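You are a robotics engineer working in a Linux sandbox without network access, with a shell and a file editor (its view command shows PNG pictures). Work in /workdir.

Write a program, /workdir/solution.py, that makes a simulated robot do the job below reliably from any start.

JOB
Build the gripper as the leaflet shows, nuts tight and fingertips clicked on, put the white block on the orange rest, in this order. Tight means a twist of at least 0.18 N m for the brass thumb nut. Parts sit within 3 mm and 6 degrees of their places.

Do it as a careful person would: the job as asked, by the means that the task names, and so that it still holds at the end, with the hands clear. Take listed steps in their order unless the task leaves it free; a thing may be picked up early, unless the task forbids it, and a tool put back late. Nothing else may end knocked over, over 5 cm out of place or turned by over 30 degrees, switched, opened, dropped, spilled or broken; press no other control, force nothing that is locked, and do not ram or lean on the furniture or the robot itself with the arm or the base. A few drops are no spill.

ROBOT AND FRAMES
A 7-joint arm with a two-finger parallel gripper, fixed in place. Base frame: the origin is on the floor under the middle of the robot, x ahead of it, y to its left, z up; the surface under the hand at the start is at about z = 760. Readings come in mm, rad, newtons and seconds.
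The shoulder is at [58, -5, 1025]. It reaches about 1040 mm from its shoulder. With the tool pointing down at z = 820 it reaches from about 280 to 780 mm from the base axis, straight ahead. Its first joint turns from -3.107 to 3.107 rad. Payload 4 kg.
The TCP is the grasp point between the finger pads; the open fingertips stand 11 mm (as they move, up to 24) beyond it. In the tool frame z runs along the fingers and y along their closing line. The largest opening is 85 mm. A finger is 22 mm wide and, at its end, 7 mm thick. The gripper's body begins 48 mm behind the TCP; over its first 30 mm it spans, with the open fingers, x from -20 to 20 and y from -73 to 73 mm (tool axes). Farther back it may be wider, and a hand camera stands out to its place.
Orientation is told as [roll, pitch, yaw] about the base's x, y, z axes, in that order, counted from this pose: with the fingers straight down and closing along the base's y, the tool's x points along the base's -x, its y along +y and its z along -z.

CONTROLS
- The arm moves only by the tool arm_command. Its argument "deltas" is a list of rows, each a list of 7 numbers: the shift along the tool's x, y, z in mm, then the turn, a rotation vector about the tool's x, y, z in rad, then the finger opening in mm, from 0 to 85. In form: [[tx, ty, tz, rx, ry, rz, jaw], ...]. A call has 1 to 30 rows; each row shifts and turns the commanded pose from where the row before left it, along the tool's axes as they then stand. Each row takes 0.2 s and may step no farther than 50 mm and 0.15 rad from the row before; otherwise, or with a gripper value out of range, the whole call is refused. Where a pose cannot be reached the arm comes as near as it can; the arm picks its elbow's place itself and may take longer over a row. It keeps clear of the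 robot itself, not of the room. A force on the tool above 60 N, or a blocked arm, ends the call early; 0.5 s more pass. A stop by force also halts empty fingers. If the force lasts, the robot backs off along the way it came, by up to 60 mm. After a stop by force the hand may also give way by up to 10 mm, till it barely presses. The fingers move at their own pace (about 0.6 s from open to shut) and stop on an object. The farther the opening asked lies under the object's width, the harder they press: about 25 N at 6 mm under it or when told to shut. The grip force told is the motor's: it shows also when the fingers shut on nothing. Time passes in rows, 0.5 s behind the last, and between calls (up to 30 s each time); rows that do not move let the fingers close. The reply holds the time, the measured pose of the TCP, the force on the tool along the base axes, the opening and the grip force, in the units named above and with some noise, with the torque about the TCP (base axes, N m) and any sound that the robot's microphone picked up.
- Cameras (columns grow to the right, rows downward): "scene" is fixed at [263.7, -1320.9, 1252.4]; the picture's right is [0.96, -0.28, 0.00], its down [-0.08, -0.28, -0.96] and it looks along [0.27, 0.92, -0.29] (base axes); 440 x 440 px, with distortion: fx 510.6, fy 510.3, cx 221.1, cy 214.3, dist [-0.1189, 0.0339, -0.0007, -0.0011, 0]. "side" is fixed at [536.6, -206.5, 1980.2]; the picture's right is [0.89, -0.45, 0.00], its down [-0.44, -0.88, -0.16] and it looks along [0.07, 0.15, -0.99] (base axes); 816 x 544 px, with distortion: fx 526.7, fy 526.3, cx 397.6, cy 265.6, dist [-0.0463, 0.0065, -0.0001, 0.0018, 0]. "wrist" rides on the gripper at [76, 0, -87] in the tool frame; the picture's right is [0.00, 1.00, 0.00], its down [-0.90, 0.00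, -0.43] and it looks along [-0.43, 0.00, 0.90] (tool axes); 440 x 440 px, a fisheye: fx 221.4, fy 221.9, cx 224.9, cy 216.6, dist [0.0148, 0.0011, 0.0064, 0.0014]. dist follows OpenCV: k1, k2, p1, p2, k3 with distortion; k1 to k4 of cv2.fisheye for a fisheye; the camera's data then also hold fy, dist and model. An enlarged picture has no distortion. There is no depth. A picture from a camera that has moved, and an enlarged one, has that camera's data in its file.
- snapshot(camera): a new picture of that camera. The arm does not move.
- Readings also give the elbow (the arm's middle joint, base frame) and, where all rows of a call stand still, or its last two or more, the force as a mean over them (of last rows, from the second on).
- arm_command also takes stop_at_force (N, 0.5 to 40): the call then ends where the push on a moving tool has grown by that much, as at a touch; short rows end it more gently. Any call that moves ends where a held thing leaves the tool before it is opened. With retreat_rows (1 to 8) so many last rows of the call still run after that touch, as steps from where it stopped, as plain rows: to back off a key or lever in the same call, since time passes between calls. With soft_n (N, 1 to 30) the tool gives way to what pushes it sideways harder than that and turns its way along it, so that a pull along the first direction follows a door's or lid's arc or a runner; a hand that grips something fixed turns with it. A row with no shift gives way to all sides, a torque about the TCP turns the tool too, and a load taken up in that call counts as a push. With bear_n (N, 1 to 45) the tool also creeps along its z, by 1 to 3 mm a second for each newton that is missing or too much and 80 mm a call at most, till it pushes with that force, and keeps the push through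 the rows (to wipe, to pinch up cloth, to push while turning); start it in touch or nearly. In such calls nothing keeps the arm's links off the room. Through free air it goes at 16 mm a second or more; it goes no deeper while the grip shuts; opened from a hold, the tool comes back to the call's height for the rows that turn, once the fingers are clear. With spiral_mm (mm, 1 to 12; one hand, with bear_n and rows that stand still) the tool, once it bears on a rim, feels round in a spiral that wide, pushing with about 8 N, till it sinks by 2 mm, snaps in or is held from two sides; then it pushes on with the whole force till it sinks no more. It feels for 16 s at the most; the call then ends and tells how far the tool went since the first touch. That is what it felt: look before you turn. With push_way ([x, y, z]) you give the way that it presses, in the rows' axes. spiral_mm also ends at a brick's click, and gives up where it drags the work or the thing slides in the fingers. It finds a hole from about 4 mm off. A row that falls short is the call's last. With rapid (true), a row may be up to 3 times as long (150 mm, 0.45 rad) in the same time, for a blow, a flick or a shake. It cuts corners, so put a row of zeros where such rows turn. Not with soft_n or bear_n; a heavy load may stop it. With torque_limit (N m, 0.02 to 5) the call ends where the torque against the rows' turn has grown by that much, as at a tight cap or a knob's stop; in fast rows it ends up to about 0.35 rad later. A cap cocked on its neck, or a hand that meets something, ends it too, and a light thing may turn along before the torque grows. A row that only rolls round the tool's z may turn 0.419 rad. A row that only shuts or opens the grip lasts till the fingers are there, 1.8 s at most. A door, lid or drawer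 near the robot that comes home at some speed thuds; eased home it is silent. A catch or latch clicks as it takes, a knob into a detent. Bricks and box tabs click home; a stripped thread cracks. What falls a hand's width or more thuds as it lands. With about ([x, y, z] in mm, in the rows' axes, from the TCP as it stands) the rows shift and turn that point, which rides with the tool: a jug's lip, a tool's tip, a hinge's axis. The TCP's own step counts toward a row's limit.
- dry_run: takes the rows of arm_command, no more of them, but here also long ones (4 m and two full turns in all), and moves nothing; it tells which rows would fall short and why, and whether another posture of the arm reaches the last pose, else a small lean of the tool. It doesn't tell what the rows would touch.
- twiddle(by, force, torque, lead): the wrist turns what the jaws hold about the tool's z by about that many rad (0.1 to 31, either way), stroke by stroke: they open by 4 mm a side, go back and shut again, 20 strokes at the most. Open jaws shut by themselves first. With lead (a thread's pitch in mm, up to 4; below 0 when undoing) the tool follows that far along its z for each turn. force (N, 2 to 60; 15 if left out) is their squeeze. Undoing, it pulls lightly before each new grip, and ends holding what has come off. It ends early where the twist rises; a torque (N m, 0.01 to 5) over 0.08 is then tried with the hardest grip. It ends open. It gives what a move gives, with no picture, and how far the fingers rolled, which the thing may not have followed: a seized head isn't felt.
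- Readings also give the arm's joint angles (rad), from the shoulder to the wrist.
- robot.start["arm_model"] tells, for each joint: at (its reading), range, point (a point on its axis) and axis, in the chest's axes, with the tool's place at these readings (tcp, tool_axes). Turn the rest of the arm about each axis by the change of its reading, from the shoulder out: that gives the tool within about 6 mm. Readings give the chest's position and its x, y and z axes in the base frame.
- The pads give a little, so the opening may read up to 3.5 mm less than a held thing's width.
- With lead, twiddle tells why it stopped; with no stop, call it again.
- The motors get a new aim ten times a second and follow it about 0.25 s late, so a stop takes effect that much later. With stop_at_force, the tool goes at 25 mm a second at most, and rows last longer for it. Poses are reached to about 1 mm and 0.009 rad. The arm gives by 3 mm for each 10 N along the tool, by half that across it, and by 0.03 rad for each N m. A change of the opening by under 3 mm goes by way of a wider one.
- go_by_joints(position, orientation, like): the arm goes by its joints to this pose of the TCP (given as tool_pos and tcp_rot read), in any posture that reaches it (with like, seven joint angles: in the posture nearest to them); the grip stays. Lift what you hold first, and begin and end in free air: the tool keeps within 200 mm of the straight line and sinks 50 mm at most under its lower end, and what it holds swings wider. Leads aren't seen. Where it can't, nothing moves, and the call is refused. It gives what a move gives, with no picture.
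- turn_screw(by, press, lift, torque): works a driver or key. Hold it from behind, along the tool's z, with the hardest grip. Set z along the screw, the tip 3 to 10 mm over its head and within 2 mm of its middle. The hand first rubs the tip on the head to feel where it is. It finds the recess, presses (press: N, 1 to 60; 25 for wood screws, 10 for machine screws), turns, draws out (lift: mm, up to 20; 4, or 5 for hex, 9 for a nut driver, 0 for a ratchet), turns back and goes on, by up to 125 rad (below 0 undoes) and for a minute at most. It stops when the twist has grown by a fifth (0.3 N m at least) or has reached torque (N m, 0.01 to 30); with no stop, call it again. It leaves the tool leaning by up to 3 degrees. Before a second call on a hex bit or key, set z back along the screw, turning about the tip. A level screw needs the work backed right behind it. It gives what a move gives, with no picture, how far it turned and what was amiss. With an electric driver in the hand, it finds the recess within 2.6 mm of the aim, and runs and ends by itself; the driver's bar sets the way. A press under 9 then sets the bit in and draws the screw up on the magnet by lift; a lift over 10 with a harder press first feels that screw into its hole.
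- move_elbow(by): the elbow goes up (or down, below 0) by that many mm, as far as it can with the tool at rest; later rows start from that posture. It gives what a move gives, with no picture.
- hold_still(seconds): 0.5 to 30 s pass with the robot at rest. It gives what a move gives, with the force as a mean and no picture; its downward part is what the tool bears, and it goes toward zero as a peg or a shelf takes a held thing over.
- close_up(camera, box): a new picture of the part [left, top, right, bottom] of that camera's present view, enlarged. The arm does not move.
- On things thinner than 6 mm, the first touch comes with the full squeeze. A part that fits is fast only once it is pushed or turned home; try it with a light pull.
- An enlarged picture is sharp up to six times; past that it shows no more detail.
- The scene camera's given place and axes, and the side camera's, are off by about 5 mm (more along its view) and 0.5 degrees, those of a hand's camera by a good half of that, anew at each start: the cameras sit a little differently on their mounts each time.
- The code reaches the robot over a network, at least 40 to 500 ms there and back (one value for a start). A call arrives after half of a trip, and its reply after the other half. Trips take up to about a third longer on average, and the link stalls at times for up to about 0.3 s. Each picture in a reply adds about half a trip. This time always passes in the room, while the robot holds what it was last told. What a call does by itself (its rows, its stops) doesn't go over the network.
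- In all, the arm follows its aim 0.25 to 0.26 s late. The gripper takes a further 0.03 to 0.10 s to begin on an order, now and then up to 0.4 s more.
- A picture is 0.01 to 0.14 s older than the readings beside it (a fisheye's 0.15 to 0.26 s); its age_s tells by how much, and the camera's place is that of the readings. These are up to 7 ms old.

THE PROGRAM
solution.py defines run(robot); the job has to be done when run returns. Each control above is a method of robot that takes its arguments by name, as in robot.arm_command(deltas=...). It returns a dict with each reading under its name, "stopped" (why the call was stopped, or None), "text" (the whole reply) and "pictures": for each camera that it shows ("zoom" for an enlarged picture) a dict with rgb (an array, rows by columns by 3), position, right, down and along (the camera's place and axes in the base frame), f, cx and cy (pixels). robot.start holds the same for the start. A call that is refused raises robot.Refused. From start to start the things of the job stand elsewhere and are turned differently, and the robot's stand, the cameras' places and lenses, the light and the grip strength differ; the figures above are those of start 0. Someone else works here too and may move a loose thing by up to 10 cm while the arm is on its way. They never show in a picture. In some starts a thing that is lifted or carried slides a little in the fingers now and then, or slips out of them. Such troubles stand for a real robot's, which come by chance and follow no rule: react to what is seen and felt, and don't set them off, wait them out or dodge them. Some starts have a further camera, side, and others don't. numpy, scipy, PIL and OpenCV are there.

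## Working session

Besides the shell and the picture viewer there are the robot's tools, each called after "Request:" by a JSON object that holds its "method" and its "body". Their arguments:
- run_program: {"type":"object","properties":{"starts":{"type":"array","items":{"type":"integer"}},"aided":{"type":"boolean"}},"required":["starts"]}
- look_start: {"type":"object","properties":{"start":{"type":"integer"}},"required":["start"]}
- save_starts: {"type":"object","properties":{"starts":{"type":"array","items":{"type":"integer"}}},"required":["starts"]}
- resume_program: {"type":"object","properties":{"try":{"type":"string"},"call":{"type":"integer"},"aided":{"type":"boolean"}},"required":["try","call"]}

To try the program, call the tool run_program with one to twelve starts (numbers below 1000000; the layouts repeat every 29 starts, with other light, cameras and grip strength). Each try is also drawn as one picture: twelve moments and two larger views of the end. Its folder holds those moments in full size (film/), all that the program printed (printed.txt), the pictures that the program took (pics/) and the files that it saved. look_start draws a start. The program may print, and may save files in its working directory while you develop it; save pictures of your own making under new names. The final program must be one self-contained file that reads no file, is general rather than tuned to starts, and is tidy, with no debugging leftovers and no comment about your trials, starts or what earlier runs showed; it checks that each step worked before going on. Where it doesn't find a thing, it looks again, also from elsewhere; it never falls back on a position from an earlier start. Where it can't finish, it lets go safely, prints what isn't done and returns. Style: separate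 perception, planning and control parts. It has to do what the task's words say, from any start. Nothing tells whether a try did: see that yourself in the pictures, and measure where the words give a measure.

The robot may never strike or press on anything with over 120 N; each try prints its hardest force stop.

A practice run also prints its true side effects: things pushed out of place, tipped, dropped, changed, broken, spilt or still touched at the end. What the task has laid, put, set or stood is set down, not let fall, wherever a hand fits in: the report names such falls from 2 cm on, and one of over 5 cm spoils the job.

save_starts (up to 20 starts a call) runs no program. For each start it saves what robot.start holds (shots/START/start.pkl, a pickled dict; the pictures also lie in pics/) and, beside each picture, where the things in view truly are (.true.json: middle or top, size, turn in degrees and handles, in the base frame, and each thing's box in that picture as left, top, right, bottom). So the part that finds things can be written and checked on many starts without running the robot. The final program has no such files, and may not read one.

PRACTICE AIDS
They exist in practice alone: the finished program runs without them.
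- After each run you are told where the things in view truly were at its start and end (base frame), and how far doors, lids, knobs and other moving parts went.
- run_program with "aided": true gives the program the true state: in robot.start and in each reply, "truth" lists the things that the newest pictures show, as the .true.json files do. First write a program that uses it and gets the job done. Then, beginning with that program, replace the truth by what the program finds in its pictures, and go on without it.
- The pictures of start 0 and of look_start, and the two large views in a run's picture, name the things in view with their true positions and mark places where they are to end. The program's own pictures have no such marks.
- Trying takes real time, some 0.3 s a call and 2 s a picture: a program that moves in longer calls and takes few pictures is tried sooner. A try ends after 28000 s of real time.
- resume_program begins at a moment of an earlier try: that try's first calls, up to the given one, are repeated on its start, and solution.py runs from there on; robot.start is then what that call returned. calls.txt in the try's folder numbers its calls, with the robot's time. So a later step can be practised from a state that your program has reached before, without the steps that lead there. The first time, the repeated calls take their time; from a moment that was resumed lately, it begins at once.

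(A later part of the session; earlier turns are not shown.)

```bash
cd /workdir; cat src/s75_scout.py
```

```text
class Pilot:
    """Flies the hand over the bench."""

    def __init__(self, arm, bench):
        self.arm, self.bench = arm, bench

    def airspace(self, unseen_height=55):
        return Airspace(self.arm.reach, self.bench, unseen_height)

    def body(self, load=None):
        """Points of the hand, and of what it holds, in the tool's frame."""
        hand = [box_lattice(hand_boxes(opening), (3, 4, 8)).reshape(-1, 3)
                for opening in (self.arm.jaw, self.arm.width)]
        return np.vstack(hand + ([] if load is None else [apply(load.in_tool, load.kind.solid.skin[::4])]))

    def go(self, goal, load=None):
        """Goes to a pose. A load is carried low where the hand need not lean much."""
        arm = self.arm
        if load and max(lean_of(arm.aim), lean_of(goal)) < 32 * DEG:
            *path, last = self.airspace(33).low_path(arm.aim, arm.joints, goal, self.body(load))
            arm.move([*path, last])
        else:
            first, last = self.airspace().route(arm.aim, arm.joints, goal, self.body(load))
            if not np.allclose(first, arm.aim):
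                arm.move([first])
        arm.swing_to(last)
        if np.allclose(last, goal):
            arm.move([goal], pause=1)
        elif not arm.follow([goal], step=5.0, pause=2, stop_at_force=6):
            arm.move([last], step=10.0)
            raise Setback("the hand met something on its way down")

    def go_to_see(self, target, seen_at, yaw):
        """Brings the hand to where it has a point at a given place before it, with nothing in between."""
        airspace, body = self.airspace(), self.body()
        screens = self.bench.assembly() + self.bench.cartons()
        ring = target + at_height(circle(0, 0, 12), 8)

        def hidden_share(tool):
            eye = apply(tool, CAMERA_IN_TOOL[:3, 3])
            return max((solid.hides(apply(inverse(frame), ring), apply(inverse(frame), eye)).mean()
                        for solid, frame in screens), default=0.0)

        for farther in (0, 25, 60):
            tools = [tool for tool in self.arm.reach.viewpoints(target, seen_at + farther * Z, yaw)[:120]
                     if airspace.headroom(tool, body) > 8]
            for tool in sorted(tools[:40], key=lambda tool: round(3 * hidden_share(tool)))[:9:4]:
                try:
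                    return self.go(tool)
                except Unreachable:
                    continue
        raise Setback("there is no place to look from")


class Scout:
    """Takes the pictures, and keeps what is known of the bench up to date."""

    FAR, NEAR = (60, 0, 290), ((90, -45, 105), (15, 45, 90))
    TILES = ((-160, -90), (-480, -90), (-480, 150), (-160, 150), (160, 150), (480, 150), (480, -90), (160, -90))
    BACK_TILES = ((-140, 300), (-400, 300), (120, 300))
    # Looks at the jig: the point in its frame, where that is before the hand, the hand's turn, the picture's radius.
    JIG_LOOKS = (((-60, 0, 50), (90, 0, 110), -100, 110), ((-60, 0, 50), (0, 0, 85), -100, 80),
                 ((50, 0, 60), (10, 0, 100), 0, 100), ((50, 0, 60), (100, 0, 90), 100, 100),
                 ((-60, 0, 50), (0, 0, 85), 100, 80))

    def __init__(self, pilot):
        self.pilot, self.arm, self.bench = pilot, pilot.arm, pilot.bench
        self.camera = Camera(self.arm)

    def picture(self, target, radius):
        return self.camera.zoom(target, radius, self.bench.assembly() + self.bench.cartons())

    def look(self, target, seen_at, yaw, radius):
        self.pilot.go_to_see(target, np.array(seen_at, float), yaw)
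        return self.picture(target, radius)

    def places_for_jig(self):
        """Where the first pictures show something like the orange rest, then places all round the front."""
        rests = [entry for picture in self.arm.robot.start["pictures"].values()
                 for entry in orange_rests(picture["rgb"], partial(lens_pixels, picture), TABLE_Z)]
        for _, frame in sorted(rests, key=lambda entry: entry[0])[:4]:
            yield frame[:3, 3]
        for azimuth in (0, 30, -30, 60, -60):
            yield np.r_[(self.arm.reach.shoulder + turn(Z * azimuth * DEG) @ X * 460)[:2], TABLE_Z + DECK_Z]

    def find_jig(self):
        for place in self.places_for_jig():
            view = self.look(place, (40, 0, 250), self.arm.reach.easy_yaw(place), 200)
            for _, rest in orange_rests(view.rgb, view.project, TABLE_Z)[:2]:
                grade, jig = fit_jig_roughly([view], rest)
                if grade > 0.25 and self.measure_jig(jig):
                    return
        raise Setback("the jig was not found")

    def measure_jig(self, jig):
        """Measures the jig's pose and the camera's mount; tells whether the jig is really there."""
        views, easy_yaw = [], self.arm.reach.easy_yaw(jig[:3, 3])
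        for point, seen_at, spin, radius in self.JIG_LOOKS:
            self.pilot.go_to_see(apply(jig, point), np.array(seen_at, float), easy_yaw + spin * DEG)
            views.append(self.picture(apply(jig, point), radius))
        mount, jig = calibrate(views, *guess_mount(views, jig), hold_height=False)
        if support(views, JIG, jig) < 0.4:
            return False
        self.bench.jig = jig
        jig[2, 3] = self.bench.ground.table_z = self.felt_height(apply(jig, REST_MIDDLE)) - DECK_Z
        self.camera.mount, self.bench.jig = calibrate(views, mount, jig, hold_height=True)
        return True

    def felt_height(self, point):
        """The height of a surface near a point, by two light touches with the shut fingers."""
        arm = self.arm
        arm.set_jaw(0)
        above = pose(point + Z * (tip_reach(0) + 22), turn(Z * arm.reach.easy_yaw(point)) @ DOWN)
        self.pilot.go(above)
        for depth, step in ((44, 2.0), (8, 0.8)):
            if arm.follow([shifted(arm.aim, -depth * Z)], step=step, stop_at_force=3):
                raise Setback("the fingers did not feel the orange rest")
            height = arm.pose[2, 3] - tip_reach(0)
            arm.move([shifted(arm.aim, 4 * Z)], pause=1)
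        arm.move([above])
        return height

    def overview(self, place):
        self.arm.jaw = WIDEST
        place = np.r_[place[:2], self.bench.ground.table_z]
        return self.look(place, self.FAR, heading(self.bench.jig[:3, 1]) + np.pi, 195)

    def glimpse(self, views):
        """Renews what is known of the loose parts in wide pictures."""
        bench = self.bench
        kinds = [kind for kind in bench.unseated_kinds()
                 if kind is not BLOCK or (kind in bench.tumbled and not bench.has(BLOCK))]
        for part in bench.glimpsed + bench.examined:
            if part.kind in kinds and any(view.shows(view.project(part.frame[:3, 3]), 40) for view in views):
                bench.forget(part)
        for view in views:
            scan = Scan(view, view.ground_point(bench.ground.table_z + 12), 250)
            allowed = bench.open_ground(scan) & bench.is_in_work_area(scan.chart.points, 20)
            bench.note_glimpses(find_parts(scan, kinds, bench.ground, allowed, bench.tumbled))

    def survey(self, shift=0.0):
        """Looks over the whole work area, and behind it too if the block does not show there."""
        bench = self.bench
        views = [self.overview(apply(bench.jig, (x + shift * np.sign(x), y, 0))) for x, y in self.TILES]
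        if sum(solid is MAT for solid, _ in bench.ground.slabs) < 2:
            bench.ground.slabs = bench.cartons() + find_mats(views, bench.jig)
        self.seek_block(views)
        for x, y in self.BACK_TILES:
            if not bench.has(BLOCK):
                self.seek_block([self.overview(apply(bench.jig, (x + shift, y, 0)))])
        self.glimpse(views)

    def seek_block(self, views):
        """Follows up what looks like the white block in wide pictures, and notes the box that it lies on."""
        if self.bench.has(BLOCK):
            return
        ground, found = self.bench.ground, []
        glimpses = [sighting for sighting in (find_block(view, ground.table_z) for view in views) if sighting]
        for glimpse in sorted(distinct(glimpses), key=lambda sighting: -sighting.grade)[:3]:
            middle = middle_of(BLOCK, glimpse.frame)
            yaw = self.arm.reach.easy_yaw(middle)
            wide = self.look(middle, (70, -50, 190), yaw, 150)
            glimpse = find_block(wide, ground.table_z)
            if glimpse:
                pair = [wide, self.look(middle_of(BLOCK, glimpse.frame), (0, 50, 120), yaw, 85)]
                frame = fit_pose(pair, BLOCK.solid, glimpse.frame, 8, springs=level_springs(False), rounds=14)
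                found.append((judged(pair, BLOCK, frame), wide))
                if found[-1][0].grade > 0.7:
                    break
        if found:
            block, wide = max(found, key=lambda entry: entry[0].grade)
            if block.grade > BLOCK.sure:
                self.bench.note_examined(block)
                if block.frame[2, 3] > ground.table_z + 20 and not self.bench.cartons():
                    ground.slabs.append(find_carton(wide, block.frame, ground.table_z))

    def examine(self, glimpse):
        """Looks closely at a glimpsed part, from two sides."""
        bench = self.bench
        kinds = [kind for kind in bench.unseated_kinds()
                 if kind is glimpse.kind or kind.colour == glimpse.kind.colour == "grey"]
        with suppress(Setback):
            if kinds:
                middle, radius = middle_of(glimpse.kind, glimpse.frame), max(kind.solid.radius for kind in kinds) + 20
                yaw = self.arm.reach.easy_yaw(middle)
                yaw += wrap(2 * (heading(glimpse.frame[:3, 0]) - yaw)) / 2 * (glimpse.kind.colour == "grey")
                self.arm.jaw = WIDEST
                views = [self.look(middle, seen_at, yaw, radius) for seen_at in self.NEAR]
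                part = identify(views, kinds, middle, bench.ground_under(glimpse), bench.tumbled)
                if part.grade > part.kind.sure - 0.05 * (part.kind in bench.tumbled) and bench.is_possible(part):
                    bench.note_examined(part)
        bench.forget(glimpse)

    def follow_leads(self, kind):
        """Examines what may be a part of a kind, the likeliest first, till one is found."""
        bench = self.bench
        for _ in range(8):
            leads = [glimpse for glimpse in bench.glimpsed
                     if glimpse.kind is kind or glimpse.kind.colour == kind.colour == "grey"]
            if leads and not bench.has(kind):
                self.examine(max(leads, key=lambda lead: lead.grade + 0.3 * (lead.kind is kind)))

    def locate(self, kind):
        """A loose part of a kind, seen closely enough to take it, with its neighbours seen closely too."""
        bench = self.bench
        for search in (None, self.survey, partial(self.search_jig, kind), partial(self.survey, 70)):
            if search:
                search()
                bench.tumbled.add(kind)
            self.follow_leads(kind)
            for part in sorted(bench.examined, key=lambda part: -part.grade - bench.is_over_jig(part.frame[:3, 3])):
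                if part.kind is kind:
                    for neighbour in bench.neighbours(part, 35):
                        if any(neighbour is glimpse for glimpse in bench.glimpsed):
                            self.examine(neighbour)
                    if any(part is other for other in bench.examined):
                        return part
        raise Missing(f"no {kind.name} was found")

    def confirm(self, part):
        """How a part's pose has to be corrected, by a picture from where the hand now is."""
        middle = middle_of(part.kind, part.frame)
        view = self.picture(middle, part.kind.solid.radius + 12)
        springs = np.diag([3, 3, 300] + [3e6, 3e6, 1e3])
        frame = fit_pose([view], part.kind.solid, part.frame, 2.5, springs=springs)
        seen = judged([view], part.kind, frame, by_colour=False)
        if seen.grade < 0.33 or length(middle_of(part.kind, seen.frame) - middle) > 3:
            raise Setback("it is no longer where it was seen")
        return seen.frame @ inverse(part.frame)

    def in_hand(self, load):
        """The load, with its pose in the tool's frame as a picture shows it."""
        kind = load.kind
        view = self.picture(middle_of(kind, self.arm.pose @ load.in_tool), kind.solid.radius + 10)
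        return load._replace(in_tool=inverse(view.tool) @ find_in_hand(view, kind, view.tool @ load.in_tool).frame)

    def inspect(self, kind, seat):
        """The sighting of a part that should lie on its seat, from two sides."""
        self.arm.jaw = WIDEST
        middle, yaw = middle_of(kind, seat), yaw_of(self.arm.aim)
        views = [self.look(middle, seen_at, yaw, kind.solid.radius + 20) for seen_at in self.NEAR[::-1]]
        return find_on_seat(views, kind, seat)

    def check_seat(self, step):
        """Takes note of a part that lies on its seat or just over it, so that it is fitted anew."""
        part = self.inspect(step.kind, self.bench.jig @ step.seat)
        if part.grade > 0.5:
            self.bench.note_examined(part)

    def search_jig(self, kind):
        """Looks from three sides for a part that has fallen onto the jig."""
        bench, views = self.bench, []
        self.arm.jaw = WIDEST
        for x, spin in ((-55, 0), (55, 0), (0, np.pi)):
            middle = apply(bench.jig, (x, 0, PLATE_Z))
            views.append(self.look(middle, (60, 0, 190), self.arm.reach.easy_yaw(middle) + np.pi / 2 + spin, 150))
        bench.note_glimpses(find_on_jig(views, kind, bench)[:3])
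```

```bash
cd /workdir; cat src/s80_build.py src/s85_job.py src/s90_run.py
```

```text
class Load(namedtuple("Load", "kind in_tool width opening")):
    """A part in the hand: its pose in the tool's frame, its width there, and how far the fingers open to let it go."""

    @property
    def grip(self):
        return Grip(inverse(self.in_tool), self.width, 0.0)


class Handler:
    """Takes parts up, lowers them onto their places and lets them go."""

    APPROACH = 30.0

    def __init__(self, scout):
        self.scout, self.pilot, self.arm, self.bench = scout, scout.pilot, scout.arm, scout.bench
        self.load, self.failed_tools = None, []

    def planner(self, but=None):
        slack = 0.0 if self.load is None else 1.0
        return Planner(self.arm.reach, self.bench.ground, self.bench.things(but), self.failed_tools, slack)

    def held_pose(self):
        return self.arm.pose @ self.load.in_tool

    def tool_for(self, goal):
        return goal @ inverse(self.load.in_tool)

    def height_over(self, goal):
        return self.arm.pose[2, 3] - self.tool_for(goal)[2, 3]

    def check_hold(self):
        if not self.arm.is_gripping:
            raise Setback("it slipped out of the fingers")

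    def withdraw(self):
        """Draws the hand back from a part, and out from between the jig's posts."""
        path = [shifted(self.arm.aim, self.APPROACH * way_out(self.arm.aim))]
        rise = self.bench.jig[2, 3] + STUD_TOP + 15 - path[0][2, 3]
        if rise > 0 and self.bench.is_over_jig(path[0][:3, 3], 60):
            path.append(shifted(path[0], rise * Z))
        self.arm.move(path, step=10)

    def close_on(self, part, carry):
        """Grips a part where it lies."""
        arm, grip = self.arm, carry.grip
        tool, arm.jaw = carry.start.frame @ grip.tool, carry.start.opening
        self.failed_tools.append(tool)
        self.pilot.go(shifted(tool, self.APPROACH * way_out(tool)))
        tool = self.scout.confirm(part) @ tool
        if arm.follow([shifted(tool, self.APPROACH * way_out(tool)), tool], step=2.5, stop_at_force=4):
            arm.set_jaw(max(grip.width - part.kind.squeeze, 1.0))
            if arm.is_gripping and -4 < arm.width - grip.width < 1.5:
                miss = apply(inverse(arm.pose), tool[:3, 3]) * (1, 0, 1)
                self.load = Load(part.kind, pose(miss) @ inverse(grip.tool), grip.width, carry.end.opening)
                self.failed_tools.pop()
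                return
            arm.set_jaw(max(carry.start.opening, arm.width + 4))
        elif arm.pose[2, 3] - tip_reach(arm.width) < apply(part.frame, part.kind.solid.corners)[:, 2].max() + 3:
            self.bench.note_touch(arm.pose, arm.width)
        self.withdraw()
        raise Setback("the fingers did not get a good hold of it")

    def take(self, part, carry):
        """Grips a part and lifts it; one that lies under a piece of the jig is first drawn out from there."""
        arm, shift = self.arm, None
        if self.bench.is_over_jig(part.frame[:3, 3], 30) and part.frame[2, 3] < self.bench.jig[2, 3] + PLATE_Z:
            shift = self.planner().sidestep(part.kind, part.frame, carry.grip)
        self.close_on(part, carry)
        if shift is None:
            arm.move([shifted(arm.aim, 4 * Z)], step=2)
            arm.move([shifted(arm.aim, self.APPROACH * Z)], step=10)
        elif not arm.follow([shifted(arm.aim, offset) for offset in (Z, shift + Z, shift + 80 * Z)], step=3,
                            stop_at_force=4):
            self.set_down_here()
            raise Setback("it caught on the jig")
        self.check_hold()

    def drag(self, tool, shift):
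        """Presses on a part with the shut fingers, and draws it along."""
        arm = self.arm
        arm.set_jaw(0)
        self.pilot.go(shifted(tool, self.APPROACH * Z))
        arm.follow([shifted(tool, 6 * Z), shifted(tool, -4 * Z)], step=1.5, stop_at_force=3)
        arm.follow([shifted(arm.aim, offset - 2.5 * Z) for offset in (0.1 * shift, shift)], step=3, stop_at_force=18)
        arm.move([shifted(arm.aim, 7 * Z)], step=3)
        self.withdraw()

    def hover(self, goal, height):
        """Brings the held part over a goal, and looks how it sits in the hand."""
        self.pilot.go(shifted(self.tool_for(goal), height * Z), self.load)
        self.check_hold()
        self.load = self.scout.in_hand(self.load)

    def let_go(self):
        self.arm.set_jaw(self.load.opening)
        self.load = None
        self.withdraw()

    def lay_down(self, goal):
        self.hover(goal, 20)
        tool = self.tool_for(goal)
        if self.arm.follow([shifted(tool, 20 * Z), shifted(tool, 8 * Z)], step=4, stop_at_force=3):
            self.arm.follow([shifted(tool, -5 * Z)], step=1.0, stop_at_force=2.5)
        laid = Sighting(self.load.kind, self.held_pose(), 1.0, 1e3)
        self.let_go()
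        self.bench.note_glimpses([laid])

    def put_aside(self):
        """Lays the held part on a mat, whichever way up that can be done."""
        kind, planner = self.load.kind, self.planner()
        for postures in (upright_postures(kind), side_postures(kind), [(DOWN @ self.load.in_tool[:3, :3], 0.0)]):
            station = planner.put_down(kind, self.load.grip,
                                       *planner.resting_places(kind, self.arm.aim[:3, 3], postures, spots=4))
            if station:
                self.load = self.load._replace(opening=station.opening)
                return self.lay_down(station.frame)
        raise Setback("there is no place to put it down")

    def set_down_here(self):
        """Lowers the held part onto whatever is under it, and lets it go."""
        depth = self.arm.aim[2, 3] - self.bench.ground.table_z
        self.arm.follow([shifted(self.arm.aim, -depth * Z)], step=3, stop_at_force=3)
        self.let_go()

    def steer_to(self, tool):
        """Goes to a pose, and trims away what the readings show to be left of the way."""
        arm = self.arm
        if arm.follow([tool], step=3, pause=1, stop_at_force=5):
            for _ in range(3):
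                miss = (tool[:3, 3] - arm.pose[:3, 3]) * (1, 1, 0)
                if length(miss) < 0.45:
                    break
                arm.move([shifted(arm.aim, 0.8 * miss)], pause=1)

    def slide_down(self, goal):
        """Lowers the held part, giving way to its guides, till it bears. Tells how far over the goal that is."""
        arm = self.arm
        for _ in range(6):
            arm.follow([shifted(arm.aim, -Z * (self.height_over(goal) + 1.8))], step=1.2, stop_at_force=5)
            stuck_at = self.height_over(goal)
            if stuck_at < 1.0:
                break
            for _ in range(4):
                force = arm.mean_force()
                arm.move([shifted(arm.aim, force * (0.15, 0.15, 0) - Z * np.clip(0.3 * (7 - force[2]), -1, 1.5))])
                if self.height_over(goal) < max(stuck_at - 1.5, 1.0):
                    break
            else:
                break
        return self.height_over(goal)

    def insert(self, goal, travel):
        """Slides the held part down its guides to the goal; after a first try, well into them will do."""
        arm, kind = self.arm, self.load.kind
        arm.heard = ""
        for tries, offset in enumerate([(0, 0), (0, 0)] + circle(0, 0, 1.1)[::6]):
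            self.hover(goal, travel + 14)
            station = self.planner().put_down(kind, self.load.grip, goal[None])
            if station is None:
                raise Setback("it has shifted too far in the fingers")
            self.load = self.load._replace(opening=station.opening)
            self.steer_to(shifted(self.tool_for(goal), np.r_[offset, travel + 1.5]))
            self.slide_down(goal)
            self.check_hold()
            self.load = self.scout.in_hand(self.load)
            height = np.clip((self.held_pose() - goal)[2, 3], -3, max(1.8, min(0.4 * travel, 4.0) * (tries > 0)))
            if "snap" in arm.heard or misfit(kind, self.held_pose(), shifted(goal, height * Z)) < 0.7:
                return
            arm.move([shifted(arm.aim, Z * (self.tool_for(goal)[2, 3] + travel + 14 - arm.aim[2, 3]))], step=4)
        raise Setback("it does not go onto its place")

    def click_on(self, goal):
        """Presses a fingertip that stands on its tab home, harder and harder till it snaps."""
        arm, tool = self.arm, self.tool_for(goal)
        for depth in (2, 4, 7, 10):
            if "snap" not in arm.heard:
                arm.move([shifted(arm.aim, Z * (tool[2, 3] - depth - arm.aim[2, 3]))], step=1.0)
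        if "snap" not in arm.heard:
            arm.move([shifted(tool, 25 * Z)], step=3)
            raise Setback("it did not click")
        arm.move([shifted(arm.aim, Z * (arm.pose[2, 3] - arm.aim[2, 3]))], step=3, pause=1)

    def nudge(self, shift):
        """Moves a held part a little way along the level, as far as it goes easily."""
        self.arm.follow([shifted(self.arm.aim, shift * (1, 1, 0))], step=0.5, pause=1, stop_at_force=4)

    def tighten(self, nut, seat):
        """Runs down a nut that stands on its stud, and tightens it. Tells whether it came tight."""
        arm, width = self.arm, NUT.pinches[0].width
        tool = pose(np.r_[seat[:2, 3], nut[2, 3] + 4.5 + tip_reach(width)],
                    turn(Z * arm.reach.easy_yaw(seat[:3, 3])) @ DOWN)
        arm.jaw, is_tight = width + 10, False
        self.pilot.go(shifted(tool, 25 * Z))
        if arm.follow([tool], step=2.5, stop_at_force=4):
            for _ in range(4):
                if not is_tight and arm.pose[2, 3] - tip_reach(width) > seat[2, 3] + 3.5:
                    is_tight = arm.twiddle()
        self.withdraw()
        return is_tight


class Builder:
    """Works through the steps of the leaflet, and checks each one before the next."""

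    def __init__(self, robot):
        self.arm, self.bench = Arm(robot), Bench()
        self.pilot = Pilot(self.arm, self.bench)
        self.scout = Scout(self.pilot)
        self.handler = Handler(self.scout)
        self.moves, self.upset_at, self.flaws = 0, None, []

    def prepare(self):
        self.persist("finding the jig", self.scout.find_jig, 2)
        self.persist("looking over the parts", self.scout.survey, 3)

    def build(self):
        for step in STEPS[len(self.bench.seated):]:
            self.complete(step)

    def complete(self, step):
        self.moves, self.handler.failed_tools = 0, []
        part = self.persist(f"fitting the {step.kind.name}", partial(self.place, step), 12)
        if step.kind is NUT:
            part = self.persist("tightening the thumb nut", partial(self.tighten, step), 4)
        elif step.kind is FINGERTIP:
            part = self.persist("centring the fingertip", partial(self.centre, step, part), 3)
        self.bench.seated.append(part)

    def persist(self, work, attempt, tries):
        """Repeats an attempt until it ends without a setback."""
        while tries > 0:
            try:
                self.tidy_up()
                return attempt()
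            except Setback as setback:
                tries -= setback.tries_used
                print(f"Setback in {work}: {setback}.")
        raise Setback(f"{work} did not work out")

    def tidy_up(self):
        """After a setback: lays aside what is still held, and looks again where things may have moved."""
        handler = self.handler
        if handler.load and self.arm.is_gripping:
            handler.put_aside()
        elif handler.load:
            self.bench.tumbled.add(handler.load.kind)
            self.upset_at, handler.load = middle_of(handler.load.kind, handler.held_pose()), None
            handler.withdraw()
        if self.upset_at is not None:
            place, self.upset_at = self.upset_at, None
            self.scout.glimpse([self.scout.overview(place)])
            if self.bench.is_over_jig(place, 60):
                step = STEPS[len(self.bench.seated)]
                self.scout.check_seat(step)
                if not any(self.bench.is_over_jig(part.frame[:3, 3]) for part in self.bench.examined):
                    self.scout.search_jig(step.kind)

    def take(self, part, carry):
        self.upset_at = middle_of(part.kind, part.frame)
        self.bench.forget(part)
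        self.handler.take(part, carry)
        self.upset_at, self.bench.felt = None, []

    def fetch(self, kind, seat):
        """Takes up a part so that it can go onto the seat; one that lies badly is first laid out on a mat."""
        for _ in range(5):
            part = self.scout.locate(kind)
            planner = self.handler.planner(but=part)
            carry = planner.to_seat(kind, part.frame, seat)
            detour = planner.to_mat(kind, part.frame) if carry is None or carry.cost > 2.2 + self.moves else None
            if detour and (carry is None or detour.cost < carry.cost + 0.5):
                self.moves += 1
                self.take(part, detour)
                self.handler.lay_down(detour.end.frame)
                self.bench.tumbled.add(kind)
            elif carry:
                self.take(part, carry)
                return carry.end.frame
            else:
                self.draw_out(part, planner.drag(kind, part.frame, self.bench.jig))
        raise Setback("it cannot be brought to lie well")

    def draw_out(self, part, drag):
        self.bench.forget(part)
        self.bench.felt = []
        if drag is None:
            raise Setback("it cannot be taken as it lies")
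        tool, shift = drag
        self.handler.drag(tool, shift)
        self.bench.note_glimpses([part._replace(frame=shifted(part.frame, shift))])

    def seat_for(self, step):
        """Where a part goes: a nut as far as its thread, a fingertip to its finger, which has some play."""
        bench = self.bench
        if step.kind is not FINGERTIP:
            return shifted(bench.jig @ step.seat, THREAD_LENGTH * (step.kind is NUT) * Z)
        kind = LEFT_FINGER if step.seat[1, 3] > 0 else RIGHT_FINGER
        number = [earlier.kind for earlier in STEPS].index(kind)
        bench.seated[number] = self.scout.inspect(kind, bench.jig @ STEPS[number].seat)
        return bench.seated[number].frame @ inverse(STEPS[number].seat) @ step.seat

    def place(self, step):
        """Brings a part to its seat, and returns its sighting there."""
        kind, handler = step.kind, self.handler
        seat = self.seat_for(step)
        goal = self.fetch(kind, seat)
        if kind is FINGERTIP:
            handler.insert(shifted(goal, SNAP_TRAVEL * Z), step.travel - SNAP_TRAVEL)
            handler.click_on(goal)
            handler.nudge(middle_of(kind, self.bench.jig @ step.seat) - middle_of(kind, handler.held_pose()))
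            handler.let_go()
            return Sighting(kind, seat, 0.0, 0.0)
        handler.insert(goal, step.travel - THREAD_LENGTH * (kind is NUT))
        handler.let_go()
        self.upset_at = middle_of(kind, seat)
        part = self.scout.inspect(kind, seat)
        if part.grade < 0.35 or misfit(kind, part.frame, seat) > 0.8:
            raise Setback("it does not sit right")
        self.upset_at = None
        return part

    def tighten(self, step):
        seat = self.bench.jig @ step.seat
        is_tight = self.handler.tighten(self.scout.inspect(NUT, seat).frame, seat)
        nut = self.scout.inspect(NUT, seat)
        if not is_tight or misfit(NUT, nut.frame, seat) > 0.8:
            raise Setback("it is not tight on the cover yet")
        return nut

    def centre(self, step, tip):
        """Checks a clicked fingertip, and shifts it with its finger if that stands askew in its play."""
        seat = self.bench.jig @ step.seat
        for nudges in range(3):
            tip = self.scout.inspect(FINGERTIP, tip.frame)
            carry = self.handler.planner().to_seat(FINGERTIP, tip.frame, seat)
            if misfit(FINGERTIP, tip.frame, seat) < 0.6 or nudges == 2 or carry is None:
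                break
            with suppress(Setback):
                self.handler.close_on(tip, carry)
                self.handler.nudge(middle_of(FINGERTIP, seat) - middle_of(FINGERTIP, tip.frame))
                self.handler.let_go()
        if tip.grade < 0.35 or misfit(FINGERTIP, tip.frame, seat) > 1:
            self.flaws.append("a fingertip has clicked but is not seen on its place")
        return tip

    def leave(self):
        """Lets go of what is still held, and lifts the hand clear."""
        handler = self.handler
        for action in (handler.put_aside, handler.set_down_here):
            with suppress(Setback):
                if handler.load and self.arm.is_gripping:
                    action()
        with suppress(Setback):
            self.arm.move([self.pilot.airspace().raised(self.arm.aim, self.bench.ground.table_z + 240)])

    def report(self):
        left = [f"the {step.kind.name} is not fitted" for step in STEPS[len(self.bench.seated):]] + self.flaws
        return "Not done: " + "; ".join(left) + "." if left else "The gripper is built and the block is on its rest."


def run(robot):
    builder = Builder(robot)
    try:
        builder.prepare()
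        builder.build()
    except Setback as setback:
        print(f"Stopped: {setback}.")
    builder.leave()
    print(builder.report())
```

```bash
cd /workdir; ./mk v/log.py; rm -rf v/src_030; cp -r src v/src_030
```

```text
2696 solution.py
```

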